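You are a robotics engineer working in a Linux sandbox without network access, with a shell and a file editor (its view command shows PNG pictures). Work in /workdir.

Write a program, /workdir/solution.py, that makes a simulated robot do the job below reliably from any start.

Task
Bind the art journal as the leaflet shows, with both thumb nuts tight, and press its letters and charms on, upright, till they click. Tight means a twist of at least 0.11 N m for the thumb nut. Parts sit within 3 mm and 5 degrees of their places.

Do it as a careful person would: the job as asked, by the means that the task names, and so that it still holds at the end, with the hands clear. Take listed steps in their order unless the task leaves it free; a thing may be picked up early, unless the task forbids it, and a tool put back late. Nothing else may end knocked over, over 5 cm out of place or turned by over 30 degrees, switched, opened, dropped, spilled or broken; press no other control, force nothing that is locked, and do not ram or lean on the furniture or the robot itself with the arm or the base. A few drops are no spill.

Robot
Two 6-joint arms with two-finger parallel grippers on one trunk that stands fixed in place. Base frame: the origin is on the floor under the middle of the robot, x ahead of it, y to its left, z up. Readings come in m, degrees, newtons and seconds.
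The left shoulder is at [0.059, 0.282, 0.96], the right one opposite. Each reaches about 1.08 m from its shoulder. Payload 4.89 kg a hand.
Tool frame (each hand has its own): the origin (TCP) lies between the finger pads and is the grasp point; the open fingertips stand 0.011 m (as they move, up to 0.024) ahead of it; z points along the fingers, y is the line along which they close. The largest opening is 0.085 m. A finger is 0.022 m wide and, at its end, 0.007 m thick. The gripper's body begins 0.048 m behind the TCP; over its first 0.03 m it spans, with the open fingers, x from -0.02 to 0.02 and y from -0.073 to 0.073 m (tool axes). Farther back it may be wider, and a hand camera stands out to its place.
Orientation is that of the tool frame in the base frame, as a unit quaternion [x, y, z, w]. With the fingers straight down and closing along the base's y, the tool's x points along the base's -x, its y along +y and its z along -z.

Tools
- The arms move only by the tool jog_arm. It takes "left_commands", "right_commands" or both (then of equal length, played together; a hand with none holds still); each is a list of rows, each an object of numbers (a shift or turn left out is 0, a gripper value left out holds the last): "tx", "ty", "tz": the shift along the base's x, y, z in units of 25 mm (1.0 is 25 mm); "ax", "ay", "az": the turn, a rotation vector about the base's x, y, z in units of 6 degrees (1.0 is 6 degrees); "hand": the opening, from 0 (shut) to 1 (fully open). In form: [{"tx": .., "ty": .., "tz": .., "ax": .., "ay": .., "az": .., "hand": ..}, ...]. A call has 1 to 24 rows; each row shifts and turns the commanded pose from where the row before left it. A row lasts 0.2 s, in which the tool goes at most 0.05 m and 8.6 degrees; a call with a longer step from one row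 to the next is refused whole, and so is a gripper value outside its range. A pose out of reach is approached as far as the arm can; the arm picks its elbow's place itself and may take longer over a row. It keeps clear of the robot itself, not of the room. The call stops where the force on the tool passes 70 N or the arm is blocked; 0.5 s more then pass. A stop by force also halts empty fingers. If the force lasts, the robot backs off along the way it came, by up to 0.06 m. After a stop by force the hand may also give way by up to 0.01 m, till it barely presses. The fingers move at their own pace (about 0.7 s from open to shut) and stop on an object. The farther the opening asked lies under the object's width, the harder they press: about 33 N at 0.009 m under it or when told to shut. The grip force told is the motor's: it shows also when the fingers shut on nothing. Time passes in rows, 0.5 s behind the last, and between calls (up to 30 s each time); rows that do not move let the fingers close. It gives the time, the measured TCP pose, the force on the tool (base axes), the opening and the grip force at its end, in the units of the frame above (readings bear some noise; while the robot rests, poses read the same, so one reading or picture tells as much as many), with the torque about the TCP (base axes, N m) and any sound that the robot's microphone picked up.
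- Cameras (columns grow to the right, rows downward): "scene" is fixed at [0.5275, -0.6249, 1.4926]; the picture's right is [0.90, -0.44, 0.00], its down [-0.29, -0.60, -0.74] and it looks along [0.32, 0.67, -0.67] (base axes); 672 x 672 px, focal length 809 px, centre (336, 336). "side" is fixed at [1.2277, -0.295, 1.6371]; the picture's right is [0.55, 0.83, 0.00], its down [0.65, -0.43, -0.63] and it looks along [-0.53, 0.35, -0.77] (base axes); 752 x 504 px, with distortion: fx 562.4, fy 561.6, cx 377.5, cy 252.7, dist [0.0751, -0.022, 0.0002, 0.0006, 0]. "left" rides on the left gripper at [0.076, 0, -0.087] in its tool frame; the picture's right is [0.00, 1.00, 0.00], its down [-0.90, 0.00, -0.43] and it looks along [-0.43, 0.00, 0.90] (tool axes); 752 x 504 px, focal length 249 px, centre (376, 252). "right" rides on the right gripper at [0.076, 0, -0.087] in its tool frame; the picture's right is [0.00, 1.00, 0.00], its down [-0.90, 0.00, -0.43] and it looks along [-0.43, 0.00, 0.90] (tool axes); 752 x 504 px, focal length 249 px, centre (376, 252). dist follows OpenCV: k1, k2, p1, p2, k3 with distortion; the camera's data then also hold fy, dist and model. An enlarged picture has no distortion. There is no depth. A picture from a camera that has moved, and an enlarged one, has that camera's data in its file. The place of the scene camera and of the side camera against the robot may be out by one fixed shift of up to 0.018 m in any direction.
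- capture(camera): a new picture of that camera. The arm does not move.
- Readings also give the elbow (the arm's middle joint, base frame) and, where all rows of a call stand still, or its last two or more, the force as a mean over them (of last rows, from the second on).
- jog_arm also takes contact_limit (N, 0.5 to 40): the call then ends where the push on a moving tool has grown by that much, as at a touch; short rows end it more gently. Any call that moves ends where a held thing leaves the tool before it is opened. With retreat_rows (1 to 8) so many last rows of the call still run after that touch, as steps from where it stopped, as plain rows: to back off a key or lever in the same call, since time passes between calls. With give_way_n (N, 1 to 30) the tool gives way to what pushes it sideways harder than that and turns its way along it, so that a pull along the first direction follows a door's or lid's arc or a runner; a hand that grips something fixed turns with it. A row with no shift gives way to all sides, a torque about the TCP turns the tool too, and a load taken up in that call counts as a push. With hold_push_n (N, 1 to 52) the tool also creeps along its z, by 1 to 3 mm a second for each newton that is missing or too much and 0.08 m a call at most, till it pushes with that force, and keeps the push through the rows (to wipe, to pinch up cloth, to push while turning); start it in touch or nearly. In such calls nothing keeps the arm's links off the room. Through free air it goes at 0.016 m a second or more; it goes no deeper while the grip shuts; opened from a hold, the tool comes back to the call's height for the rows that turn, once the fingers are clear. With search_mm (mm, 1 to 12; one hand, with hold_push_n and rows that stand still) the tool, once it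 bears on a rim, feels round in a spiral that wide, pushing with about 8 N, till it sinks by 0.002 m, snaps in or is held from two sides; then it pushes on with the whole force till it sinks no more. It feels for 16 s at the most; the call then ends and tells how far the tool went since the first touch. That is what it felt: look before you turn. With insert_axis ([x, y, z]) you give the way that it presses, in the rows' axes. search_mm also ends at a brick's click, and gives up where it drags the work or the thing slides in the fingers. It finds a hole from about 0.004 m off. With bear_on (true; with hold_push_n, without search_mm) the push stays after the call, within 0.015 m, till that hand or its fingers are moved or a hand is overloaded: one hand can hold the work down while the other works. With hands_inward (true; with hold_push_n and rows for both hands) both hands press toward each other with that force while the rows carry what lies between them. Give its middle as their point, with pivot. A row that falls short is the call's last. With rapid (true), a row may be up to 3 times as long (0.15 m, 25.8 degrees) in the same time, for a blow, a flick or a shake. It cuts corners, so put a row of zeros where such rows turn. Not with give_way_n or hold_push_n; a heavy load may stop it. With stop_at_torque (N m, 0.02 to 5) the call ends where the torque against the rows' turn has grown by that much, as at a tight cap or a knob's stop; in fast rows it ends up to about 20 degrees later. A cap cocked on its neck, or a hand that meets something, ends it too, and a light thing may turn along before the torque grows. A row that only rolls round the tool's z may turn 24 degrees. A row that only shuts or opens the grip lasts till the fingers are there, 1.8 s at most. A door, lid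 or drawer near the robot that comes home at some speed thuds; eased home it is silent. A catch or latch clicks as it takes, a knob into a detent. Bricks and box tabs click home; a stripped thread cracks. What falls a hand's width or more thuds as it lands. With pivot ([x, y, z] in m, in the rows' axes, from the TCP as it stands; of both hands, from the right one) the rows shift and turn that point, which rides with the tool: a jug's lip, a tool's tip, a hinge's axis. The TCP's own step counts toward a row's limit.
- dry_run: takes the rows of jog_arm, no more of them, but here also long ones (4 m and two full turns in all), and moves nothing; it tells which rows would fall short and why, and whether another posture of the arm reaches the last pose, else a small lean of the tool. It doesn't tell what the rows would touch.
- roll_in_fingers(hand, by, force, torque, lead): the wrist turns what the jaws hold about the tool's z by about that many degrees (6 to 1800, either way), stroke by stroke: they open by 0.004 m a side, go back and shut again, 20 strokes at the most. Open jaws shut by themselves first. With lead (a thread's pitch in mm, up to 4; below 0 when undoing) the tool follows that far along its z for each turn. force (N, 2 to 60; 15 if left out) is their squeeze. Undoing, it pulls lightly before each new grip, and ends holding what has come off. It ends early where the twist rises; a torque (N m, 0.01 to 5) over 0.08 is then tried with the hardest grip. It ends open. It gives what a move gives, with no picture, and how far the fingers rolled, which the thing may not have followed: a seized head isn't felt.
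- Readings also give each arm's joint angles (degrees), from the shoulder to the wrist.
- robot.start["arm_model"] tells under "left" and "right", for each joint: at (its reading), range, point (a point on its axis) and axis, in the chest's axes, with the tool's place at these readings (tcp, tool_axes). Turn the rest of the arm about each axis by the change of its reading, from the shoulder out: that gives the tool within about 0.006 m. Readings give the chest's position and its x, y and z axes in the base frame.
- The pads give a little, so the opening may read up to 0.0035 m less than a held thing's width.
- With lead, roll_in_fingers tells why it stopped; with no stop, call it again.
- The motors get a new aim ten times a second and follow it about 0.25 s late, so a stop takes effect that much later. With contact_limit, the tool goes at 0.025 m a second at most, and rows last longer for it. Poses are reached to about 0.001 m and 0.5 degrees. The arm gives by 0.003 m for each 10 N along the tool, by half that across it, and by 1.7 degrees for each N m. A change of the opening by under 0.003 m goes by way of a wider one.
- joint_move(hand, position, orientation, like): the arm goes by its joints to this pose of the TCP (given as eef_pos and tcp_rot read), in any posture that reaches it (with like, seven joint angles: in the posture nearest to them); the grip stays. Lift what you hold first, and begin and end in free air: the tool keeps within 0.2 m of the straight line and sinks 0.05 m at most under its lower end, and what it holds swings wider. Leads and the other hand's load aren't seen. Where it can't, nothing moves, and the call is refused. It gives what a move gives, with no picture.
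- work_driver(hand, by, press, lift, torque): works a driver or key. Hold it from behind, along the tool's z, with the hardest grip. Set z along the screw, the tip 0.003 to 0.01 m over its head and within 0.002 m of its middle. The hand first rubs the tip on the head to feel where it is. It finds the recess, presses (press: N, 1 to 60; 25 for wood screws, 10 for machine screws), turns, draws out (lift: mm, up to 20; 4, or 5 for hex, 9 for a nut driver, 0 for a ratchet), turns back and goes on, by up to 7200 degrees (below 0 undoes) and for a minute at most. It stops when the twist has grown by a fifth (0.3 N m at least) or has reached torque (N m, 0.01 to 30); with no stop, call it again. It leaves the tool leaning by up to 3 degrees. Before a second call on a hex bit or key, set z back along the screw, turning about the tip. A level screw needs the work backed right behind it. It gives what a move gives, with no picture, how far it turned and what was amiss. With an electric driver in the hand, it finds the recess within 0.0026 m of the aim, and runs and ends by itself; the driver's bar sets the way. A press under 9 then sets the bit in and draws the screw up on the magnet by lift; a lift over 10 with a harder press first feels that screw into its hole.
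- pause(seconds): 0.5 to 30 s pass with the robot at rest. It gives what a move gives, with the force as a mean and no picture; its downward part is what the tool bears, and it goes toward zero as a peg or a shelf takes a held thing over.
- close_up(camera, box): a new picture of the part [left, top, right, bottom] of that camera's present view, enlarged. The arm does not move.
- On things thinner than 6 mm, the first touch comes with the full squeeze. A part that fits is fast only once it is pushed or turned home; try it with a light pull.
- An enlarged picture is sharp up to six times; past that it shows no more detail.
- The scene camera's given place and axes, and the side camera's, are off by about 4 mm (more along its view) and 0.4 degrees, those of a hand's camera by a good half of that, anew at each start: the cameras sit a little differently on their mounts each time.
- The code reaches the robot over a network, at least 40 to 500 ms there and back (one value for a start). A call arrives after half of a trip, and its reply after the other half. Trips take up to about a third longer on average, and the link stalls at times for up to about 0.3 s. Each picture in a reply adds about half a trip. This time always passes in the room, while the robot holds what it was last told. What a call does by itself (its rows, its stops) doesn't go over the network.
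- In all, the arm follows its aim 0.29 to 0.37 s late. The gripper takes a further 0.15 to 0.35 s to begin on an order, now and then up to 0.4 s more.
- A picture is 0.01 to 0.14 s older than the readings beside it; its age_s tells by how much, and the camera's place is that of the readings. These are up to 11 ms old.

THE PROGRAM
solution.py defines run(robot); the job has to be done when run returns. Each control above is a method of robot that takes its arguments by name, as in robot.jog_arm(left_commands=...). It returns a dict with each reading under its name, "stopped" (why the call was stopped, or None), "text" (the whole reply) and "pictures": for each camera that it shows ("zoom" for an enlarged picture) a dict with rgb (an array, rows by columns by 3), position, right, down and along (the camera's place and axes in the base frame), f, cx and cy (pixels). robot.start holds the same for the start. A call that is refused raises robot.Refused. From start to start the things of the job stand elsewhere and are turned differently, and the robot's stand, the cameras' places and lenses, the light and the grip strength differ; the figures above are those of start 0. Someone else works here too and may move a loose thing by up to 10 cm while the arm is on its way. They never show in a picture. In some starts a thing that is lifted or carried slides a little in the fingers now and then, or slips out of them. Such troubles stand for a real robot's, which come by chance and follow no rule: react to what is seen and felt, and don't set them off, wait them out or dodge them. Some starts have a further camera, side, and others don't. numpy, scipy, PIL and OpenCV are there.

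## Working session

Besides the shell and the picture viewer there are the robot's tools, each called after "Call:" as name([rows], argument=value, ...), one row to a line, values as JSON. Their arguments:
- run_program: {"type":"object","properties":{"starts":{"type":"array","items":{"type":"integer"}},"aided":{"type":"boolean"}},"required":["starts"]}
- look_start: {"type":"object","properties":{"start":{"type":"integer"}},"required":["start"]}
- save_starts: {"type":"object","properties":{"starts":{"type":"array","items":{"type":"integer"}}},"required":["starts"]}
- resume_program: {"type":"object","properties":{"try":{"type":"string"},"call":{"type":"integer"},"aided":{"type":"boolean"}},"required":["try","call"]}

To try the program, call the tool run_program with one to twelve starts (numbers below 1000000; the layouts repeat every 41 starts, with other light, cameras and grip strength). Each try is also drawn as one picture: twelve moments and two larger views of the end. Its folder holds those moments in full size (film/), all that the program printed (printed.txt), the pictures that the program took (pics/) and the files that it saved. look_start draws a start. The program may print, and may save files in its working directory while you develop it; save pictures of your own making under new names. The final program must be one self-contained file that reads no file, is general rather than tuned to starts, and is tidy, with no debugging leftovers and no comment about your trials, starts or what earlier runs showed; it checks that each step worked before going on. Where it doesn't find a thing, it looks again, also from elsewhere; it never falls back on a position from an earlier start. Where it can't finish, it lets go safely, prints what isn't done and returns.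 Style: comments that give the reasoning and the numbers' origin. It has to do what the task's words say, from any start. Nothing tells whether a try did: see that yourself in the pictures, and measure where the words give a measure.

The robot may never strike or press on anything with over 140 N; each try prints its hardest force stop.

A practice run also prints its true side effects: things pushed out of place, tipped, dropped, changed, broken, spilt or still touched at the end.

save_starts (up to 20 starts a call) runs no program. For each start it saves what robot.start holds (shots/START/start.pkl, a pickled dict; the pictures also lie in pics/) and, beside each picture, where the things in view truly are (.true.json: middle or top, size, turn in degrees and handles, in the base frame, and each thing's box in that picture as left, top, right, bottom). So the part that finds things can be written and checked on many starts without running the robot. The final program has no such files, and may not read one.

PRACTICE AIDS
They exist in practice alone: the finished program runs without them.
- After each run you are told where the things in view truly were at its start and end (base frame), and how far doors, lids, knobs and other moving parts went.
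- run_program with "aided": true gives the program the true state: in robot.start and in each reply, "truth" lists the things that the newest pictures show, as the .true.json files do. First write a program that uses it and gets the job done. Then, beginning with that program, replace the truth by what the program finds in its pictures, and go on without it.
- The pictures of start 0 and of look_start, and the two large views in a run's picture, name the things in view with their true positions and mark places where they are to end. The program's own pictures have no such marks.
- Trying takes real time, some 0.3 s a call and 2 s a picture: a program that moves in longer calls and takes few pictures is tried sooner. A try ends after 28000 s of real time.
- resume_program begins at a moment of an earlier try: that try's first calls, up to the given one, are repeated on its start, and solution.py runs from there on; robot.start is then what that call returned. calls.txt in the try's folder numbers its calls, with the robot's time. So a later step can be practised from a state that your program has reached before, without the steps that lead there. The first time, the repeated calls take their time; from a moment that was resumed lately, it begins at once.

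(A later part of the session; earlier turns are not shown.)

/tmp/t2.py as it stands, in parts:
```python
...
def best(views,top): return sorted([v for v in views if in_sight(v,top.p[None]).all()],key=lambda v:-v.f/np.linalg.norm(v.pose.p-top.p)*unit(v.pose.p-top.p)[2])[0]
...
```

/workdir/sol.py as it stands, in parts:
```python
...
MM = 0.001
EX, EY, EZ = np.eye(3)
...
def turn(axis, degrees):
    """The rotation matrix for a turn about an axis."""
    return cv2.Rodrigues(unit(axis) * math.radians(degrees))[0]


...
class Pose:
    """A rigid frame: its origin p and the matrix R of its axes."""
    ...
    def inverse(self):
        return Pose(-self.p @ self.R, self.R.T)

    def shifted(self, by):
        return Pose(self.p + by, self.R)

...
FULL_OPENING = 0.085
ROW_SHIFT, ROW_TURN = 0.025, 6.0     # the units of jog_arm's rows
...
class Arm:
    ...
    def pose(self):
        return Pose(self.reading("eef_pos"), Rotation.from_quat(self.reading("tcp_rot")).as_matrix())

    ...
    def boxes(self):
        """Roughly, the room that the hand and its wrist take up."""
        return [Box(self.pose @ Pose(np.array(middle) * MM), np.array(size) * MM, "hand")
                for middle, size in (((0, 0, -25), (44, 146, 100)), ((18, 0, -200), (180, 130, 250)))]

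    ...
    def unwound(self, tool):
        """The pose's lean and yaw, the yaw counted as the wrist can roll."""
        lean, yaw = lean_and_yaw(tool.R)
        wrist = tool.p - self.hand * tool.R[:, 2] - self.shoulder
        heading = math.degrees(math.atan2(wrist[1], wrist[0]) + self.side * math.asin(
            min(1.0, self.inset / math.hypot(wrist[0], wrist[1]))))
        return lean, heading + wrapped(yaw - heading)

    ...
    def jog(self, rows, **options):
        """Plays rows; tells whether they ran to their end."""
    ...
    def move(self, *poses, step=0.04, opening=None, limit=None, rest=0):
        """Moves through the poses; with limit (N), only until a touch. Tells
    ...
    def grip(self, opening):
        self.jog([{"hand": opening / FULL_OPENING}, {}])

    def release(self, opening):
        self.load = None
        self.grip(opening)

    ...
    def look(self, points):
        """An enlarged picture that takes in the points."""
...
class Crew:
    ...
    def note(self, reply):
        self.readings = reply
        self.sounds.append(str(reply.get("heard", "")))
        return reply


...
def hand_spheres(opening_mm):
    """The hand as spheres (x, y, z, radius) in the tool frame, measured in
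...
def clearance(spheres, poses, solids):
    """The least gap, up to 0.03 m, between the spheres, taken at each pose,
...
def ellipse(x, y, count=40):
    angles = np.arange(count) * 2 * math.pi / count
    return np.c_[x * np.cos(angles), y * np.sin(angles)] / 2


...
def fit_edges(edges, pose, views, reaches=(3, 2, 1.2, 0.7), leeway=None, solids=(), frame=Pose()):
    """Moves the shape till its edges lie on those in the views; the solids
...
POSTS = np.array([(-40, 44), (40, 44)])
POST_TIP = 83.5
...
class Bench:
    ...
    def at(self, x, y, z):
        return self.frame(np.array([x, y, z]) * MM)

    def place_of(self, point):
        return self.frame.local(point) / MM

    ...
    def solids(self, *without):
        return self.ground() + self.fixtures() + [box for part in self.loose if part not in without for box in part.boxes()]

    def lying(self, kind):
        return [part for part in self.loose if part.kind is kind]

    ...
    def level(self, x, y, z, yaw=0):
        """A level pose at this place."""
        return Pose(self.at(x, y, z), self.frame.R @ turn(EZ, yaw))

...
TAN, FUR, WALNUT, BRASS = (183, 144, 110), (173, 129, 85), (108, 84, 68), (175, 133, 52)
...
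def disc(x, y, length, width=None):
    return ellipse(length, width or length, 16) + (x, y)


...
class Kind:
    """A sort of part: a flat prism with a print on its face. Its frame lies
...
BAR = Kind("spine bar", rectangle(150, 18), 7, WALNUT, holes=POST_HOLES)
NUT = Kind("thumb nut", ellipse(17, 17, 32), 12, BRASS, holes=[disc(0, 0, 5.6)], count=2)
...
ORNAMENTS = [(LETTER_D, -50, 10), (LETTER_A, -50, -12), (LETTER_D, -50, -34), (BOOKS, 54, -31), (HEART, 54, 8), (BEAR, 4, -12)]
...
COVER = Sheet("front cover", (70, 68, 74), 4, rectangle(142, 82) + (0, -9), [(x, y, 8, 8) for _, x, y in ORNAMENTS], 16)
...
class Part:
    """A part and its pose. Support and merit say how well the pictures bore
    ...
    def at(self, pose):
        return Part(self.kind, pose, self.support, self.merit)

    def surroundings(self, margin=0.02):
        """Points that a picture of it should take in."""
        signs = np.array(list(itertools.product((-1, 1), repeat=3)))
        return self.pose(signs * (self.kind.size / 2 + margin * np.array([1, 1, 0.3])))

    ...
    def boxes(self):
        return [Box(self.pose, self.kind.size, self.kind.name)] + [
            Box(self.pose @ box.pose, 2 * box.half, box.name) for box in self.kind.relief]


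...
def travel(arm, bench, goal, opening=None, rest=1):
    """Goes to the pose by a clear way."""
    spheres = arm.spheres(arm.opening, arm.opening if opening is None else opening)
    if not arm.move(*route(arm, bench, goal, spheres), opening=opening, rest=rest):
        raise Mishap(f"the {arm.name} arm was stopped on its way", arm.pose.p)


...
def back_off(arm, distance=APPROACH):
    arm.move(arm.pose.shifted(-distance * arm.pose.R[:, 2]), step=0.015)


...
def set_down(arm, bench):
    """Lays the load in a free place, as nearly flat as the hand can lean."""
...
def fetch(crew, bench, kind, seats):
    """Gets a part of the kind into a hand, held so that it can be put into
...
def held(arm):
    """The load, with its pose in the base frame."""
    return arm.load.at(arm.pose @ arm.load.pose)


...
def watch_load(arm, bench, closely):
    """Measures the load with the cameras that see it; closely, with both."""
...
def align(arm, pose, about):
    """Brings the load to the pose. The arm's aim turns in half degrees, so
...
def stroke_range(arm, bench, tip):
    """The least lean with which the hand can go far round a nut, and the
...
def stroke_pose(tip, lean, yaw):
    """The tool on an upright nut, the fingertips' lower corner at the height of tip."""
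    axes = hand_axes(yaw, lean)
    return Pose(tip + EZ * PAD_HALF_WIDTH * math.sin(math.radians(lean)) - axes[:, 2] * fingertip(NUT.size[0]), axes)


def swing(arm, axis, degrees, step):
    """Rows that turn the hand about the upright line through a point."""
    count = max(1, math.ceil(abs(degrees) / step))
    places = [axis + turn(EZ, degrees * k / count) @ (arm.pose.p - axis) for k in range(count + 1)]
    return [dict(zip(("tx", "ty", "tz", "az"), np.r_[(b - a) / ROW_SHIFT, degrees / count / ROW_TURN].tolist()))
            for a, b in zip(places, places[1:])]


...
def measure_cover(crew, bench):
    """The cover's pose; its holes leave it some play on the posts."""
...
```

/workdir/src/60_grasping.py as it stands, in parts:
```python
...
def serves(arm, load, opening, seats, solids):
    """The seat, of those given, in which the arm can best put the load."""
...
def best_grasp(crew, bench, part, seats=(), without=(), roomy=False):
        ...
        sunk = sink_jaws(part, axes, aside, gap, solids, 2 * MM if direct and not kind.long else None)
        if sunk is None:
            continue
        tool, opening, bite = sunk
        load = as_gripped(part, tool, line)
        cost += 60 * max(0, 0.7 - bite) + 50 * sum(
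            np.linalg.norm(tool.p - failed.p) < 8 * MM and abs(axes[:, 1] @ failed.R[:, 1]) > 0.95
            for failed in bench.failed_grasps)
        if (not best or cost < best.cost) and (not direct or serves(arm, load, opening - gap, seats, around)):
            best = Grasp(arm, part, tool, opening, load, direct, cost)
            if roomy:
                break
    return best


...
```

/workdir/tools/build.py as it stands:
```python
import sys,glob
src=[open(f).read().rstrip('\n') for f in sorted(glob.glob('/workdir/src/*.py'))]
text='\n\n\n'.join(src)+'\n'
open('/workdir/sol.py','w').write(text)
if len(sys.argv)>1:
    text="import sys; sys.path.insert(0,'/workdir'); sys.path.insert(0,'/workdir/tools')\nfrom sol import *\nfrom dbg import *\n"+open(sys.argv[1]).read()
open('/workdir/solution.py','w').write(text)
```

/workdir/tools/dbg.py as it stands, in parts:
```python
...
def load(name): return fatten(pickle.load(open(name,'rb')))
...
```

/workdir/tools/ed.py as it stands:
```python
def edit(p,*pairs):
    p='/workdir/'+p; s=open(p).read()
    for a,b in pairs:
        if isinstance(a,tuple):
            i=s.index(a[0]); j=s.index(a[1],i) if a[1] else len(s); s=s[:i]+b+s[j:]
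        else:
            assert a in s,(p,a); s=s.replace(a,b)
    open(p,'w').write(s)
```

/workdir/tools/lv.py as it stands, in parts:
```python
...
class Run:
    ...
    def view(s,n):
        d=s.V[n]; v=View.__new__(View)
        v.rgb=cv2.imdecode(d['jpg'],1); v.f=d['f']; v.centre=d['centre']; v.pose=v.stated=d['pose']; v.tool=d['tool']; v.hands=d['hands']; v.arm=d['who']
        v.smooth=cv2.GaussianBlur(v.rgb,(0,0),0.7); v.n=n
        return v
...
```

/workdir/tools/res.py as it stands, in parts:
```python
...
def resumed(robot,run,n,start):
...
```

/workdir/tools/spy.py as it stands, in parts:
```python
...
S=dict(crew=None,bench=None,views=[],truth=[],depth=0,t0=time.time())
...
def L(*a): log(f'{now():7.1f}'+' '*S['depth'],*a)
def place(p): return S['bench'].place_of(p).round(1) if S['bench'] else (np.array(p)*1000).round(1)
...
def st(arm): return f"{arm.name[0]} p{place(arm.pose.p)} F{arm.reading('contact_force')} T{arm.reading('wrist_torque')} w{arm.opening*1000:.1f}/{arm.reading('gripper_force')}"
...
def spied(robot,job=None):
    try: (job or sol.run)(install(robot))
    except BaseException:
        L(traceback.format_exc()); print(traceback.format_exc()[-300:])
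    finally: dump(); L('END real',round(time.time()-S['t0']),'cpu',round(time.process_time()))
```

```bash
cd /workdir && python3 - <<'E'
import sys; sys.path.insert(0,'/workdir/tools')
from ed import edit
edit('src/60_grasping.py',
('''        if (not best or cost < best.cost) and (not direct or serves(arm, load, opening - gap, seats, around)):
''','''        if direct and (not best or cost < best.cost):
            seat = serves(arm, load, opening - gap, seats, around)
            if seat is None:
                continue
            # The fingers should pass well clear of the parts that are on already.
            room = clearance(hand_spheres(round((opening - 2 * gap) / MM)), [seat @ load.pose.inverse()], bench.on_top)[0]
            cost += 5 * max(0, 4 - room / MM) * (not kind.long)
        if not best or cost < best.cost:
'''))
E
cat > exp/r1.py <<'E'
import spy, res, sol
from spy import L, st, place
def job(robot):
    crew,bench=res.resumed(robot,'018_start8',72,8)
    cover=next(p for p in bench.fitted if p.kind is COVER); cover.pose=bench.level(0,0,68)
    bench.stack_top=70; bench.on_top=cover.boxes()[1:]+Part(BAR,bench.level(0,44,73.5)).boxes()
    for p in bench.loose:
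        if p.pose.tilt<6: p.pose=Pose(p.pose.p,turn(EZ,p.pose.yaw))
    cover=sol.measure_cover(crew,bench)
    def text(): 
        t=crew.readings['text']; L('TEXT',[l[:260] for l in t.split('\n') if not l.startswith(('left','right','chest','time'))], [k for k in crew.readings if not k.startswith(('left','right','chest'))])
    for (kind,x,y),off in zip(ORNAMENTS,[(1.5,0),(0,-1.5),(-1.5,-1.5),(2,-2),(0,2.5),(-2,0)]):
        L('=====',kind.name,off)
        try:
            seat=cover.pose@Pose([x*MM,y*MM,(COVER.size[2]+kind.size[2])/2])
            arm=sol.fetch(crew,bench,kind,[seat])
            sol.travel(arm,bench,seat.shifted(10*MM*EZ)@arm.load.pose.inverse(),rest=2)
            sol.watch_load(arm,bench,False)
            sol.align(arm,seat.shifted(np.r_[off,7]*MM),np.zeros(3))
            n=len(crew.sounds)
            arm.move(arm.pose.shifted(-8*MM*EZ),step=.003,limit=3)
            for k in range(2):
                if 'snap' in ''.join(crew.sounds[n:]): break
                arm.jog([{}]*2,hold_push_n=12,search_mm=4,insert_axis=[0,0,-1]); text()
                L('now',place(sol.held(arm).pose.p),'seat',place(seat.p))
            sol.watch_load(arm,bench,False)
            if 'snap' not in ''.join(crew.sounds[n:]):
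                arm.move(arm.pose.shifted(.02*EZ)); sol.set_down(arm,bench); continue
            orn=arm.load.at(seat); arm.release(arm.opening+5*MM); bench.fitted.append(orn); bench.on_top+=orn.boxes(); sol.back_off(arm,.03)
        except Mishap: 
            if crew.left.load: sol.set_down(crew.left,bench)
    for post,off,opts in zip(POSTS,[(1.5,1),(0,0)],[dict(hold_push_n=2),dict(give_way_n=4)]):
        L('===== nut',post,opts,'real',time.time()-spy.S['t0'])
        seats=[bench.level(*post,POST_TIP+6,yaw) for yaw in range(0,360,30)]
        arm=sol.fetch(crew,bench,NUT,seats)
        seat=serves(arm,arm.load,arm.opening,seats,bench.solids())
        sol.travel(arm,bench,seat.shifted(6*MM*EZ)@arm.load.pose.inverse(),rest=2)
        was=arm.load; sol.watch_load(arm,bench,False); arm.load=was
        sol.align(arm,seat.shifted(np.r_[off,3]*MM),np.zeros(3))
        arm.move(arm.pose.shifted(-8*MM*EZ),step=.003,limit=3); L('at',place(sol.held(arm).pose.p))
        arm.jog([{}]*2,hold_push_n=8,search_mm=3,insert_axis=[0,0,-1]); text(); L('at',place(sol.held(arm).pose.p))
        was=arm.load; sol.watch_load(arm,bench,False); arm.load=was
        axis=bench.at(*post,82)
        y0=arm.unwound(arm.pose)[1]
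        arm.jog(swing(arm,axis,-90,8),hold_push_n=3)
        arm.move(arm.pose.shifted(2*MM*EZ),step=.001,limit=3); L('pull',st(arm))
        arm.move(arm.pose.shifted(-3*MM*EZ),step=.001,limit=2); L('back',st(arm))
        nut=arm.load.at(bench.level(*post,82)); arm.release(.027); bench.fitted.append(nut); bench.on_top+=nut.boxes()
        tip=bench.at(*post,81.5)
        lean,first,last=sol.stroke_range(arm,bench,tip)
        turned=90; stops=0
        arm.move(stroke_pose(tip,lean,arm.unwound(arm.pose)[1]),rest=1)
        while turned<3000 and stops<3:
            t0=crew.readings['time_s']
            yaw=arm.unwound(arm.pose)[1]
            goal=first if not stops or yaw<last+100 else yaw
            miss=np.round((stroke_pose(tip,lean,yaw).p-arm.pose.p)/MM)*MM/ROW_SHIFT
            rows=[{'hand':.027/FULL_OPENING}]+[{'az':(goal-yaw)/15/6}]*(15 if goal!=yaw else 0)+[dict(zip(('tx','ty','tz'),miss.tolist())),{},{'hand':0}]
            arm.jog(rows,give_way_n=30); L('regrip',st(arm),'lean',np.degrees(arm.unwound(arm.pose)[0]).round(1),'yaw',round(arm.unwound(arm.pose)[1]))
            y0=arm.unwound(arm.pose)[1]
            slow=stops or turned+y0-last>2000
            span=last-y0 if not stops else -48
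            cnt=math.ceil(abs(span)/(3 if stops else 10 if slow else 23))
            ran=arm.jog([{'az':span/cnt/6}]*cnt,stop_at_torque=.2,**(opts if not slow else dict(hold_push_n=2)))
            turned+=y0-arm.unwound(arm.pose)[1]
            L('stroke',ran,st(arm),'turned',round(turned),'by',round(y0-arm.unwound(arm.pose)[1]),'dt',round(crew.readings['time_s']-t0,1),'real',round(time.time()-spy.S['t0']))
            if not ran:
                stops+=1; r=robot.pause(seconds=1); crew.note(r); L('pause',st(arm))
        arm.grip(.027); arm.move(arm.pose.shifted(.04*EZ)); arm.look(nut.surroundings()); L(spy.S['last'].get('truth') and [t for t in spy.S['last']['truth'] if 'nut' in t['name']])
def run(robot): spy.spied(robot,job)
E
python3 tools/build.py exp/r1.py && python3 -c "import solution"
```

```text
(no output)
```

Call:
resume_program(try="018_start8", call=285)

```text
start 8: the program ran to its end; ended at 1052 s after 172 calls; force stops 0; side effects: none; picture: runs/019_start8/film.png
truly, at the start (base frame, m): pink journal page middle [0.708, -0.187, 0.843], turned 90.0 degrees; spacer strip middle [0.673, 0.236, 0.791], turned 61.0 degrees; yellow journal page middle [0.708, -0.277, 0.843], turned 90.0 degrees; spacer strip middle [0.666, 0.385, 0.799], turned 0.0 degrees; green journal page middle [0.708, -0.097, 0.843], turned 90.0 degrees; spacer strip middle [0.708, 0.385, 0.799], turned 0.0 degrees; blue journal page middle [0.708, -0.322, 0.843], turned 90.0 degrees; spacer strip middle [0.75, 0.385, 0.799], turned 0.0 degrees; purple journal page middle [0.708, -0.232, 0.843], turned 90.0 degrees; spacer strip middle [0.786, 0.436, 0.798], turned -176.0 degrees; front cover middle [0.708, -0.143, 0.843], turned 90.0 degrees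; spine bar middle [0.708, 0.166, 0.8], turned -90.0 degrees; thumb nut middle [0.589, 0.319, 0.786], turned -175.0 degrees; thumb nut middle [0.777, 0.203, 0.795], turned 75.0 degrees; letter tile middle [0.612, 0.1, 0.794], turned 15.0 degrees; letter tile middle [0.652, 0.275, 0.794], turned -127.0 degrees
truly, at the end (base frame, m): pink journal page middle [0.708, 0.059, 0.826], turned -90.0 degrees; spacer strip middle [0.709, 0.103, 0.853], turned -90.0 degrees; yellow journal page middle [0.707, 0.06, 0.832], turned -91.0 degrees; spacer strip middle [0.708, 0.103, 0.84], turned -90.0 degrees; green journal page middle [0.707, 0.06, 0.839], turned -91.0 degrees; spacer strip middle [0.709, 0.103, 0.834], turned 90.0 degrees; blue journal page middle [0.707, 0.06, 0.845], turned -91.0 degrees; spacer strip middle [0.708, 0.104, 0.827], turned -91.0 degrees; purple journal page middle [0.709, 0.059, 0.852], turned -90.0 degrees; spacer strip middle [0.709, 0.103, 0.846], turned -91.0 degrees; front cover middle [0.707, 0.06, 0.859], turned -91.0 degrees; spine bar middle [0.708, 0.104, 0.862], turned -90.0 degrees; thumb nut middle [0.748, 0.104, 0.871], turned -8.0 degrees; thumb nut middle [0.668, 0.104, 0.871], turned 28.0 degrees; letter tile middle [0.679, 0.22, 0.794], turned 0.0 degrees; letter tile middle [0.657, 0.048, 0.864], turned -91.0 degrees
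```

```bash
cd /workdir && cut -c1-330 runs/019_start8/log.txt | sed 's/ *| err.*//' | grep -v "confirm\|picked" | awk '/===== nut/{exit} 1'
```

```text
  586.0 cover front cover [-1.1 -0.3 67.4] y-0.8 t0.3 s1.00 m1.00
  586.0 ===== letter D (1.5, 0)
  586.0 pick letter D [ 15.5 214.8   4.7] y-0.1 t0.0 s0.83 m0.60 -> l D c10 yaw90 lean0 o32 in[ 0.  0. 21.]
  601.9 load [3] moved 0.5 [-0.3  0.1  0.1] [-0.   1.3  0.1] letter D [-50.7  10.3  84.3] y-0.9 t1.1 s0.97 m0.27
  607.6 aligned [-49.3  10.3  81.4] want [-49.5  10.3  81.1] yaw -0.1 tilt 0.6
  609.1 touch l p[-48.7   9.7  97.9] F[-0.9, 1.7, 2.7] T[0.02, -0.03, 0.02] w21.9/23.1 short [-0.7 -0.2 -4. ]
  613.3 HEARD snap
  613.3 STOP stopped in row 2 (left hand): it sank and bears again, or is held from two sides; the commanded pose is now the measured one
  613.3 push 2 False l p[-50.8  10.5  94.5] F[1.1, 0.6, 2.8] T[-0.07, 0.03, 0.01] w21.9/23.1 yaw 89
  613.3 TEXT ['the left tool went since the first touch: [-0.002, 0.0007, -0.003]', 'heard: snap', 'stopped in row 2 (left hand): it sank and bears again, or is held from two sides; the commanded pose is now the measured one'] ['stopped', 'text', 'time_s', 'the left tool went since the first touch', 'heard', 'stopped in row 2 (l
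  613.3 now [-50.7  11.3  74. ] seat [-51.   10.3  74.1]
  613.3 load [4] moved 0.3 [0.2 0.  0. ] [-0.   0.9  0. ] letter D [-50.7  11.1  74. ] y-1.1 t0.8 s0.85 m0.21
  617.8 ===== letter A (0, -1.5)
  617.8 pick letter A [-55.9 214.9   4.9] y-36.4 t0.0 s0.86 m0.59 -> l D c12 yaw54 lean0 o32 in[-3.  0. 21.]
  632.6 load [6] moved 0.9 [ 0.1 -0.   0.6] [-0.   1.9  0. ] letter A [-51.1 -11.8  84.4] y-0.8 t2.1 s0.90 m0.24
  635.2 aligned [-51.4 -13.3  81.3] want [-51.3 -13.2  81.1] yaw -0.2 tilt 0.4
  636.7 touch l p[-50.8 -16.8  99. ] F[0.8, 0.1, 1.7] T[0.0, -0.04, 0.01] w22.1/22.7 short [-0.8  0.1 -4.6]
  641.3 HEARD snap
  641.3 STOP stopped in row 2 (left hand): it sank and bears again, or is held from two sides; the commanded pose is now the measured one
  641.3 push 2 False l p[-50.2 -14.1  95.2] F[0.9, 0.2, 2.4] T[-0.1, 0.0, 0.0] w22.1/23.0 yaw 89
  641.3 TEXT ['the left tool went since the first touch: [0.0006, 0.0027, -0.0028]', 'heard: snap', 'stopped in row 2 (left hand): it sank and bears again, or is held from two sides; the commanded pose is now the measured one'] ['stopped', 'text', 'time_s', 'the left tool went since the first touch', 'heard', 'stopped in row 2 (
  641.3 now [-50.1 -11.   74. ] seat [-51.3 -11.7  74.1]
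  641.3 load [7] moved 10.1 [ 5.8 -0.9 -7.1] [ 0.   5.6 -0.2] letter A [-49.3 -17.   80.9] y-0.6 t6.2 s0.71 m0.28
  645.4 ===== letter D (-1.5, -1.5)
  645.4 pick letter D [-95.8  39.9   5.3] y106.4 t0.0 s0.82 m0.49 -> l D c39 yaw16 lean5 o32 in[-3.   0.  22.2]
  663.4 load [9] moved 0.5 [0.5 0.2 0. ] [-0.   0.1 -0. ] letter D [-50.7 -33.2  83.6] y-0.5 t0.6 s0.63 m0.54
  665.9 aligned [-52.8 -35.7  80.3] want [-53.  -35.2  81. ] yaw -0.2 tilt 0.6
  667.3 touch l p[-53.2 -31.2 100.9] F[0.6, -0.5, 2.0] T[-0.02, -0.03, -0.02] w21.9/22.7 short [ 0.2  0.2 -6.4]
  684.8 push 2 True l p[-48.9 -31.3  98.8] F[1.7, 0.0, 5.9] T[0.01, -0.09, -0.07] w21.9/22.5 yaw -91
  684.8 TEXT ['the left tool went since the first touch: [0.0039, -0.0001, -0.0013]'] ['stopped', 'text', 'time_s', 'the left tool went since the first touch', 'pictures']
  684.8 now [-48.5 -35.9  76.5] seat [-51.5 -33.7  74. ]
  692.9 STOP stopped in row 2 (left hand): it sank and bears again, or is held from two sides; the commanded pose is now the measured one
  692.9 push 2 False l p[-49.2 -32.9  99.2] F[0.0, 2.3, 2.0] T[0.1, -0.03, -0.02] w21.9/22.8 yaw -90
  692.9 TEXT ['the left tool went since the first touch: [-0.0001, -0.0016, 0.0004]', 'stopped in row 2 (left hand): it sank and bears again, or is held from two sides; the commanded pose is now the measured one'] ['stopped', 'text', 'time_s', 'the left tool went since the first touch', 'stopped in row 2 (left hand)', 'pictures'
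  692.9 now [-48.8 -37.1  76.9] seat [-51.5 -33.7  74. ]
  692.9 load [10] moved 0.6 [0.3 0.  0.1] [-0.   1.6 -0. ] letter D [-48.8 -36.8  76.7] y0.1 t3.4 s0.60 m0.40
  695.0 set_down letter D
  702.5  touch l p[-34.5 159.6  27.7] F[0.5, -0.1, 1.5] T[0.03, 0.02, -0.01] w21.9/22.5 short [-0.8  0.2 -3.5]
  706.0 set at [-30. 160.   5.] l p[-39.7 159.4  72.7] F[-0.2, 0.1, 0.2] T[-0.03, 0.01, -0.01] w31.9/0.1 lean 7
  706.0 ===== books charm (2, -2)
  706.0 pick books charm [ 20.7 -85.8   5. ] y60.7 t0.0 s0.76 m0.46 -> l D c19 yaw61 lean0 o36 in[-6.   0.  20.8]
  722.6 load [12] moved 0.9 [-0.6  0.6 -0.3] [-0.1 -0.3 -0. ] books charm [ 53.6 -31.1  85.4] y-0.5 t0.6 s0.83 m0.46
  725.1 aligned [ 54.3 -34.1  81.5] want [ 54.5 -34.1  81.6] yaw 0.0 tilt 0.7
  726.8 touch l p[ 48.2 -35.   99. ] F[0.1, 0.5, 0.3] T[0.0, -0.05, 0.01] w25.9/23.1 short [-0.5  0.2 -4.3]
  733.1 HEARD snap
  733.1 STOP stopped in row 2 (left hand): it sank and bears again, or is held from two sides; the commanded pose is now the measured one
  733.1 push 2 False l p[ 48.6 -30.9  95.4] F[-0.6, 0.0, 3.0] T[-0.01, -0.05, 0.04] w25.9/22.5 yaw -1
  733.1 TEXT ['the left tool went since the first touch: [0.0004, 0.0042, -0.0032]', 'heard: snap', 'stopped in row 2 (left hand): it sank and bears again, or is held from two sides; the commanded pose is now the measured one'] ['stopped', 'text', 'time_s', 'the left tool went since the first touch', 'heard', 'stopped in row 2 (
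  733.1 now [ 55.2 -30.2  74.2] seat [ 52.5 -32.1  74.6]
  733.1 load [13] moved 0.2 [ 0.1  0.  -0.1] [ 0.   0.2 -0.1] books charm [ 55.1 -30.2  74.2] y-0.6 t0.5 s0.80 m0.42
  737.6 ===== heart charm (0, 2.5)
  737.6 pick heart charm [-101.8  136.9    5.4] y-151.0 t0.0 s0.89 m0.67 -> l D c4 yaw-15 lean0 o32 in[ 0.  0. 21.]
  757.1 load [15] moved 0.6 [-0.5  0.3 -0.2] [-0.   0.2  0. ] heart charm [52.8  7.2 84.1] y-0.7 t0.2 s0.69 m0.48
  759.5 aligned [52.9  9.4 82. ] want [53.   9.4 81.7] yaw 0.1 tilt 0.6
  761.3 HEARD snap
  761.3 touch l p[53.   8.6 96.8] F[0.7, -1.5, -0.4] T[-0.05, -0.01, -0.03] w22.4/22.9 short [ 0.1  0.7 -1.5]
  761.3 load [16] moved 0.2 [ 0.1 -0.  -0.1] [0.  0.1 0. ] heart charm [52.8  8.6 75.6] y-0.6 t0.6 s0.69 m0.46
  765.5 ===== bear charm (-2, 0)
  765.5 pick bear charm [ 73.4 214.9   4.8] y-1.2 t0.0 s0.86 m0.52 -> l D c2 yaw-1 lean0 o50 in[ 0.   0.  19.3]
  783.1 load [18] moved 1.1 [-0.8  0.2  0.1] [ 0. -1. -0.] bear charm [  3.7 -12.7  84. ] y-0.5 t1.6 s0.64 m0.52
  788.7 aligned [  0.3 -12.1  80.8] want [  0.7 -12.4  81.4] yaw -0.3 tilt 0.4
  790.2 touch l p[ -0.4 -12.5  97.6] F[0.7, -0.9, 0.8] T[0.01, -0.02, 0.05] w40.2/22.7 short [ 0.1  0.1 -4.5]
  795.2 HEARD snap
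  795.2 STOP stopped in row 2 (left hand): it sank and bears again, or is held from two sides; the commanded pose is now the measured one
  795.2 push 2 False l p[  3.  -11.5  93.6] F[0.0, -0.6, 1.9] T[-0.01, -0.04, 0.02] w40.2/22.8 yaw -1
  795.2 TEXT ['the left tool went since the first touch: [0.0032, 0.0009, -0.0032]', 'heard: snap', 'stopped in row 2 (left hand): it sank and bears again, or is held from two sides; the commanded pose is now the measured one'] ['stopped', 'text', 'time_s', 'the left tool went since the first touch', 'heard', 'stopped in row 2 (
  795.2 now [  3.5 -11.2  73.3] seat [  2.7 -12.4  74.4]
  795.2 load [19] moved 0.2 [-0.1  0.2  0. ] [ 0.   0.1 -0. ] bear charm [  3.5 -11.   73.3] y-1.1 t0.6 s0.63 m0.40
```

```bash
cd /workdir && cut -c1-330 runs/019_start8/log.txt | sed 's/ *| err.*//' | grep -v "confirm\|picked\| push 1[0-9] \| push [3-9][0-9] " | awk '/===== nut/{f=1} f'
```

```text
  799.4 ===== nut [-40  44] {'hold_push_n': 2} real 2099.208261489868
  799.4 pick thumb nut [ 68.9 143.2   6.2] y6.0 t0.0 s0.86 m0.59 -> l D c0 yaw0 lean0 o27 in[ 0.  -0.  20.2]
  813.1 load [21] moved 3.3 [-1.6  0.   2.1] [1.5 3.2 0.6] thumb nut [-38.5  43.8  94. ] y-0.4 t3.5 s0.78 m0.67
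  815.5 aligned [-38.2  45.2  91.9] want [-38.5  45.   92.5] yaw -0.2 tilt 0.0
  816.9 touch l p[-37.9  45.  109.9] F[0.4, -0.3, -0.2] T[-0.03, 0.01, -0.01] w17.1/22.7 short [-0.2  0.2 -5.6]
  816.9 at [-38.   45.   89.5]
  826.7 STOP stopped in row 2 (left hand): it sank and bears again, or is held from two sides; the commanded pose is now the measured one
  826.7 push 2 False l p[-40.6  44.4 106.6] F[0.8, 0.5, 0.2] T[0.14, 0.03, 0.02] w17.1/23.0 yaw -6
  826.7 TEXT ['the left tool went since the first touch: [-0.0027, -0.001, -0.0031]', 'stopped in row 2 (left hand): it sank and bears again, or is held from two sides; the commanded pose is now the measured one'] ['stopped', 'text', 'time_s', 'the left tool went since the first touch', 'stopped in row 2 (left hand)', 'pictures'
  826.7 at [-40.3  44.3  86.3]
  826.7 load [22] moved 2.7 [-1.1  0.1  0.8] [0.1 4.7 7.1] thumb nut [-39.2  44.3  85.5] y-7.5 t3.5 s0.91 m0.56
  832.5 pull l p[-40.1  44.5 106.4] F[0.5, 0.4, -1.9] T[0.0, -0.03, -0.02] w17.1/22.2
  834.0 touch l p[-40.1  44.5 106.4] F[0.7, -0.4, -0.1] T[0.01, 0.02, 0.01] w17.1/22.9 short [ 0.  0. -3.]
  834.0 back l p[-40.1  44.5 106.4] F[0.7, -0.4, -0.1] T[0.01, 0.02, 0.01] w17.1/22.9
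  835.6 strokes (0, np.float64(150.0), np.float64(-180.0))
  842.1 regrip l p[-39.9  44.2 105.4] F[0.9, -0.5, -0.2] T[-0.01, -0.03, 0.01] w18.6/22.7 lean [ 0.1 -0.1  0. ] yaw 150
  846.4 stroke True l p[-40.   44.  104.6] F[0.7, -0.1, 0.3] T[0.0, 0.01, 0.02] w18.6/22.8 turned 420 by 330 dt 9.4 real 2362
  852.2 regrip l p[-40.2  44.3 105.6] F[-1.3, -0.5, 1.1] T[-0.01, -0.01, 0.04] w18.1/22.9 lean [ 0.2 -0.1  0. ] yaw 150
  856.5 stroke True l p[-40.   44.4 104.7] F[-0.5, -0.2, 3.3] T[-0.01, 0.01, 0.01] w18.1/23.0 turned 750 by 330 dt 10.1 real 2417
  862.3 regrip l p[-40.1  44.1 105.5] F[0.9, 0.5, 0.2] T[0.04, -0.02, 0.03] w18.1/22.8 lean [-0.1  0.1  0. ] yaw 150
  866.5 stroke True l p[-40.3  44.2 104.5] F[0.3, -0.1, 0.5] T[-0.03, 0.0, 0.01] w17.4/23.0 turned 1080 by 330 dt 10.0 real 2473
  872.4 regrip l p[-40.3  44.2 105.4] F[-0.2, -0.4, 1.0] T[0.01, 0.01, 0.04] w18.5/23.0 lean [-0.1  0.   0. ] yaw 150
  876.6 stroke True l p[-40.1  44.4 105. ] F[0.3, 1.0, 3.2] T[0.04, 0.01, -0.02] w18.5/22.5 turned 1410 by 330 dt 10.1 real 2523
  882.3 regrip l p[-40.3  44.6 105.6] F[-0.8, -0.7, 0.8] T[-0.03, 0.03, 0.02] w18.5/23.0 lean [-0.3  0.2  0. ] yaw 150
  886.5 stroke True l p[-40.5  44.1 104.7] F[-0.9, -0.9, 2.6] T[-0.02, -0.01, -0.02] w18.5/22.9 turned 1740 by 330 dt 9.9 real 2567
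  892.4 regrip l p[-39.4  44.  105.4] F[-0.5, -1.9, 1.3] T[-0.11, 0.05, 0.02] w17.1/23.2 lean [-0.2  0.1  0. ] yaw 150
  900.9 stroke True l p[-38.7  44.4 104.5] F[-0.5, 0.4, 1.4] T[0.02, 0.0, 0.09] w17.1/22.9 turned 2070 by 329 dt 14.4 real 2666
  906.8 regrip l p[-40.5  44.8 104.6] F[-0.5, -0.5, 0.5] T[0.01, 0.04, 0.03] w18.4/22.5 lean [-0.1 -0.1  0. ] yaw 150
  912.7 STOP stopped in row 16 (left hand): the torque grew by the amount asked; the commanded pose is now the measured one
  912.7 stroke False l p[-39.8  44.4 104.1] F[0.7, 0.6, 0.2] T[0.02, 0.02, -0.12] w17.1/22.3 turned 2216 by 146 dt 11.8 real 2716
  914.6 pause l p[-39.7  44.4 104.1] F[-1.0, 0.0, 0.1] T[-0.03, 0.01, -0.04] w17.1/22.5
  917.1 regrip l p[-39.6  44.1 106.1] F[0.7, 0.0, 0.5] T[-0.01, -0.03, 0.02] w17.1/22.8 lean [ 0.  -0.3  0. ] yaw 4
  918.5 STOP stopped in row 3 (left hand): the torque grew by the amount asked; the commanded pose is now the measured one
  918.5 stroke False l p[-39.7  44.  106.1] F[-0.1, 0.4, 0.2] T[-0.01, 0.03, -0.09] w17.1/23.0 turned 2219 by 3 dt 3.9 real 2736
  920.4 pause l p[-39.7  44.  106.1] F[-0.6, 0.1, 0.6] T[0.02, 0.0, -0.01] w17.1/23.0
  922.9 regrip l p[-39.6  44.  106.1] F[-0.2, 0.0, -1.9] T[0.03, 0.01, 0.0] w17.1/23.0 lean [-0.1 -0.3  0. ] yaw 2
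  924.2 STOP stopped in row 3 (left hand): the torque grew by the amount asked; the commanded pose is now the measured one
  924.2 stroke False l p[-39.6  44.  106. ] F[0.0, 0.1, 0.3] T[0.02, -0.03, -0.08] w17.1/22.2 turned 2221 by 3 dt 3.8 real 2753
  926.0 pause l p[-39.6  44.  106. ] F[-0.1, 0.3, 0.5] T[0.04, -0.02, -0.06] w17.1/22.7
  929.2 None
  929.2 ===== nut [40 44] {'give_way_n': 4} real 2764.060700893402
  929.2 pick thumb nut [-118.9  259.3   -3.7] y51.3 t0.0 s0.73 m0.64 -> l D c0 yaw0 lean0 o27 in[ 0.   0.  20.2]
  943.6 load [25] moved 3.3 [-1.7 -0.   2.2] [ 1.3  2.6 -2.7] thumb nut [42.4 44.1 93.4] y62.6 t3.2 s0.70 m0.61
  947.7 aligned [40.3 43.9 92.4] want [40.  44.  92.5] yaw -0.0 tilt 0.4
  949.2 touch l p[ 41.3  44.  106.2] F[-0.4, -0.5, 0.6] T[0.01, 0.04, -0.01] w17.8/22.9 short [-0.1  0.  -1.8]
  949.2 at [40.4 44.  86.2]
  955.0 STOP stopped in row 2 (left hand): it sank and bears again, or is held from two sides; the commanded pose is now the measured one
  955.0 push 2 False l p[ 40.7  44.2 105.7] F[-0.2, 0.1, -0.4] T[0.04, 0.01, -0.07] w17.5/22.8 yaw 7
  955.0 TEXT ['the left tool went since the first touch: [-0.0005, 0.0003, -0.0004]', 'stopped in row 2 (left hand): it sank and bears again, or is held from two sides; the commanded pose is now the measured one'] ['stopped', 'text', 'time_s', 'the left tool went since the first touch', 'stopped in row 2 (left hand)', 'pictures'
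  955.0 at [40.  44.1 85.7]
  955.0 load [26] moved 1.4 [-0.6  0.   0.2] [-1.   4.7 -0.1] thumb nut [40.6 44.2 85.5] y58.5 t4.0 s0.73 m0.64
  960.9 pull l p[ 40.   43.1 105.2] F[0.5, -0.5, -1.5] T[-0.02, 0.0, 0.01] w17.5/22.9
  962.4 touch l p[ 40.1  43.  105.2] F[-0.2, 0.4, -0.7] T[0.02, -0.03, -0.04] w17.5/22.6 short [-0.1  0.1 -3. ]
  962.4 back l p[ 40.1  43.  105.2] F[-0.2, 0.4, -0.7] T[0.02, -0.03, -0.04] w17.5/22.6
  964.2 strokes (0, np.float64(150.0), np.float64(-180.0))
  970.7 regrip l p[ 40.1  44.  105.3] F[-0.6, 0.5, 0.8] T[-0.01, 0.0, 0.03] w18.1/22.5 lean [-0.1  0.   0. ] yaw 150
  975.0 stroke True l p[ 40.3  44.3 104.9] F[-0.3, -0.1, 0.4] T[0.0, -0.02, 0.05] w18.1/22.3 turned 420 by 330 dt 9.5 real 2892
  980.8 regrip l p[ 40.1  44.1 106.6] F[0.7, -0.9, -1.2] T[-0.05, 0.01, 0.02] w18.4/22.5 lean [-0.1  0.1  0. ] yaw 150
  985.1 stroke True l p[ 40.2  43.9 105.8] F[0.1, -0.1, -0.1] T[-0.02, -0.01, -0.01] w18.4/22.5 turned 750 by 330 dt 10.1 real 2923
  990.7 regrip l p[ 40.3  43.9 106.3] F[0.3, -0.3, 0.3] T[-0.01, 0.02, 0.03] w17.1/22.4 lean [-0.2  0.1  0. ] yaw 150
  995.0 stroke True l p[ 40.2  44.  105.6] F[-0.2, 0.5, -0.2] T[0.01, 0.0, -0.02] w17.1/23.0 turned 1080 by 330 dt 9.9 real 2959
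 1000.6 regrip l p[ 40.5  44.1 106.4] F[0.1, -0.3, -0.5] T[-0.03, 0.03, 0.0] w18.3/22.6 lean [-0.2  0.2  0. ] yaw 150
 1004.9 stroke True l p[ 40.5  43.9 105.9] F[-1.1, 0.4, 0.8] T[0.06, 0.0, -0.02] w18.3/22.6 turned 1411 by 331 dt 9.9 real 2998
 1010.7 regrip l p[ 40.5  44.1 106.2] F[-1.0, 1.0, -0.2] T[-0.01, 0.0, 0.04] w18.3/22.5 lean [-0.1  0.   0. ] yaw 150
 1015.0 stroke True l p[ 40.5  44.3 105.7] F[-0.8, -0.4, 0.1] T[0.01, -0.03, 0.03] w18.3/23.3 turned 1741 by 331 dt 10.1 real 3033
 1020.9 regrip l p[ 40.4  44.  106.6] F[-0.2, -0.4, -0.4] T[-0.02, -0.02, 0.02] w17.4/22.8 lean [-0.1  0.   0. ] yaw 150
 1028.3 STOP stopped in row 5 (left hand): the torque grew by the amount asked; the commanded pose is now the measured one
 1028.3 stroke False l p[ 40.3  43.8 105.6] F[1.3, -0.5, 0.7] T[-0.03, 0.0, -0.04] w17.4/22.4 turned 2006 by 265 dt 13.3 real 3095
 1030.1 pause l p[ 40.3  43.8 105.6] F[-0.3, 0.0, 0.3] T[0.02, 0.01, -0.02] w17.4/22.8
 1035.6 regrip l p[ 40.2  43.6 105.5] F[0.0, 0.7, 0.1] T[0.0, 0.0, 0.06] w18.1/22.4 lean [0.3 0.1 0. ] yaw 150
 1040.7 STOP stopped in row 16 (left hand): the torque grew by the amount asked; the commanded pose is now the measured one
 1040.7 stroke False l p[ 40.4  43.7 104.7] F[-0.2, 0.1, -0.3] T[-0.04, -0.02, -0.06] w17.1/23.1 turned 2052 by 46 dt 10.6 real 3132
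 1042.5 pause l p[ 40.4  43.7 104.7] F[0.1, 0.1, 1.0] T[-0.02, 0.0, -0.03] w17.1/22.7
 1045.1 regrip l p[ 40.2  43.8 105.8] F[0.4, 0.6, 0.2] T[-0.01, 0.0, 0.02] w17.1/22.5 lean [ 0.1 -0.1  0. ] yaw 105
 1046.3 STOP stopped in row 3 (left hand): the torque grew by the amount asked; the commanded pose is now the measured one
 1046.3 stroke False l p[ 40.2  43.8 105.7] F[0.4, 0.1, 0.1] T[0.01, 0.01, -0.04] w17.1/22.6 turned 2053 by 1 dt 3.8 real 3149
 1048.2 pause l p[ 40.2  43.8 105.7] F[0.4, 0.2, 0.8] T[-0.03, 0.04, 0.0] w17.1/22.9
 1051.3 None
 1051.3 END real 3164 cpu 22
```

```bash
cd /workdir
python3 - <<'E'
import sys; sys.path.insert(0,'tools')
from lv import *
a=Run('018_start4'); b=Run('019_start8'); c=Run('018_start7')
ims=[a.view(70).rgb,a.view(72).rgb,b.view(21).rgb,b.view(24).rgb,b.view(10).rgb,c.view(58).rgb]
ims=[cv2.resize(i[...,::-1],(500,335),interpolation=cv2.INTER_AREA) for i in ims]
cv2.imwrite('view/a.png',np.vstack([np.hstack(ims[:3]),np.hstack(ims[3:])]))
E
```

```text
(no output)
```

View /workdir/view/a.png

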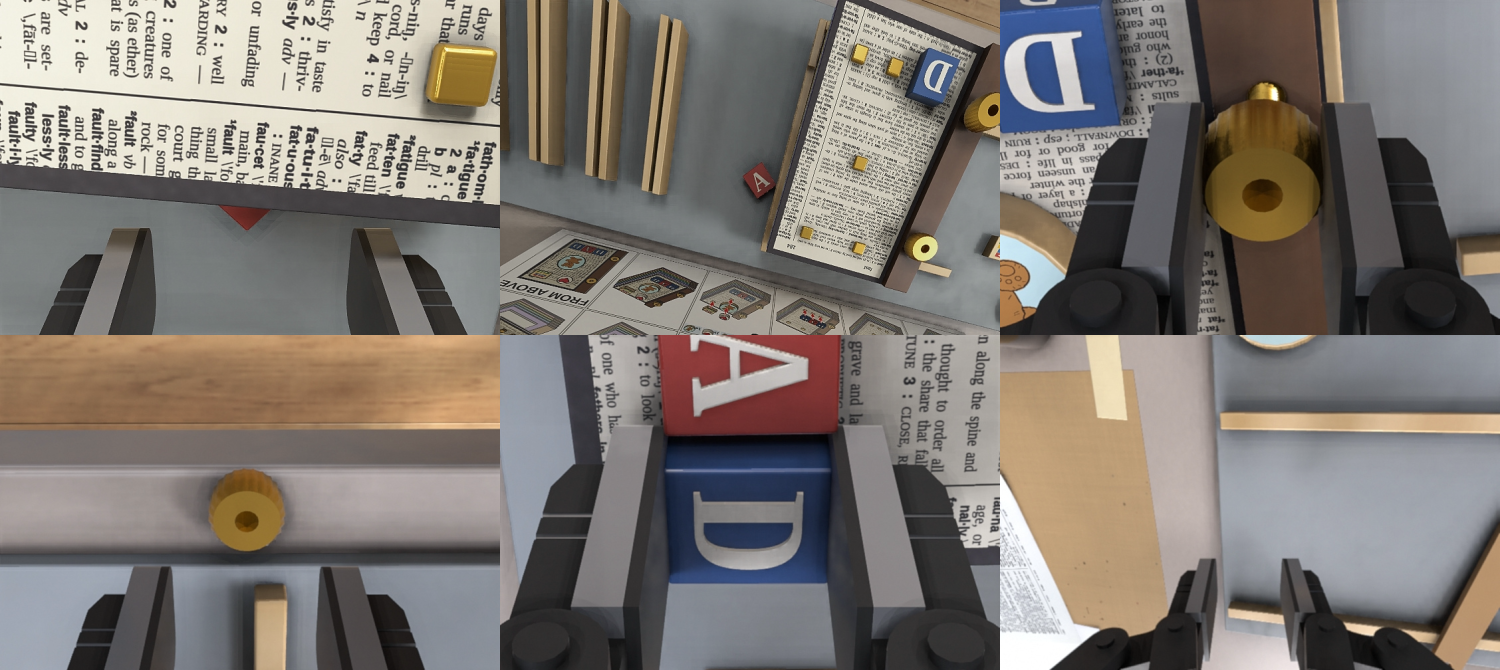

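```bash
cd /workdir && ls -l --time-style=full-iso runs/019_start8 runs/019_start8/pics | awk '{print $7,$9}' | grep -v json | cut -c1-8,19- | head -42 | paste - - - - ; python3 - <<'E'
import sys; sys.path.insert(0,'tools')
from lv import *
import sol
for nm,ns in (('019_start8',(20,24)),('018_start7',(71,75,78))):
  r=Run(nm)
  for n in ns:
    b=r.bench(n); v=r.view(n)
    p=min(b.lying(NUT),key=lambda p:np.linalg.norm((p.pose.p-v.tool.p)[:2]))
    z=6 if b.place_of(p.pose.p)[2]>2 else -3
    pose=b.level(*b.place_of(p.pose.p)[:2],z)
    out=[]
    for d in (15,15.5,16,16.5,17):
        k=Kind('n',ellipse(d,d,32),12,BRASS,holes=[disc(0,0,5.4)])
        f=fit_edges(k.edges,pose,[v],(2,1.3,.9,.7),(3,3,.01,.01,.01,1),b.solids(p)); out.append(round(f.support,2))
    print(nm,n,out)
E
```

```text
 	 	02:37:23 V.pkl	00:00:00 calls.txt
02:38:07 film	00:00:00 film.png	02:37:23 log.txt	02:37:23 pics
01:44:39 printed.txt	01:44:38 solution.py	 	 
 	00:00:00 331_zoom.png	00:00:00 333_zoom.png	00:00:00 335_zoom.png
00:00:00 341_zoom.png	00:00:00 347_zoom.png	00:00:00 351_zoom.png	00:00:00 357_zoom.png
00:00:00 361_zoom.png	00:00:00 365_zoom.png	00:00:00 371_zoom.png	00:00:00 376_zoom.png
00:00:00 384_zoom.png	00:00:00 389_zoom.png	00:00:00 393_zoom.png	00:00:00 398_zoom.png
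00:00:00 404_zoom.png	00:00:00 407_zoom.png	00:00:00 411_zoom.png	00:00:00 417_zoom.png
00:00:00 423_zoom.png	00:00:00 427_zoom.png	00:00:00 432_zoom.png	00:00:00 437_zoom.png
00:00:00 469_zoom.png	00:00:00 471_zoom.png	00:00:00 476_zoom.png	00:00:00 481_zoom.png
00:00:00 511_zoom.png			
019_start8 20 [0.23, 0.38, 0.57, 0.46, 0.41]
019_start8 24 [0.25, 0.32, 0.54, 0.58, 0.5]
018_start7 71 [0.27, 0.39, 0.52, 0.47, 0.42]
018_start7 75 [0.28, 0.38, 0.47, 0.46, 0.47]
018_start7 78 [0.28, 0.47, 0.53, 0.5, 0.46]
```

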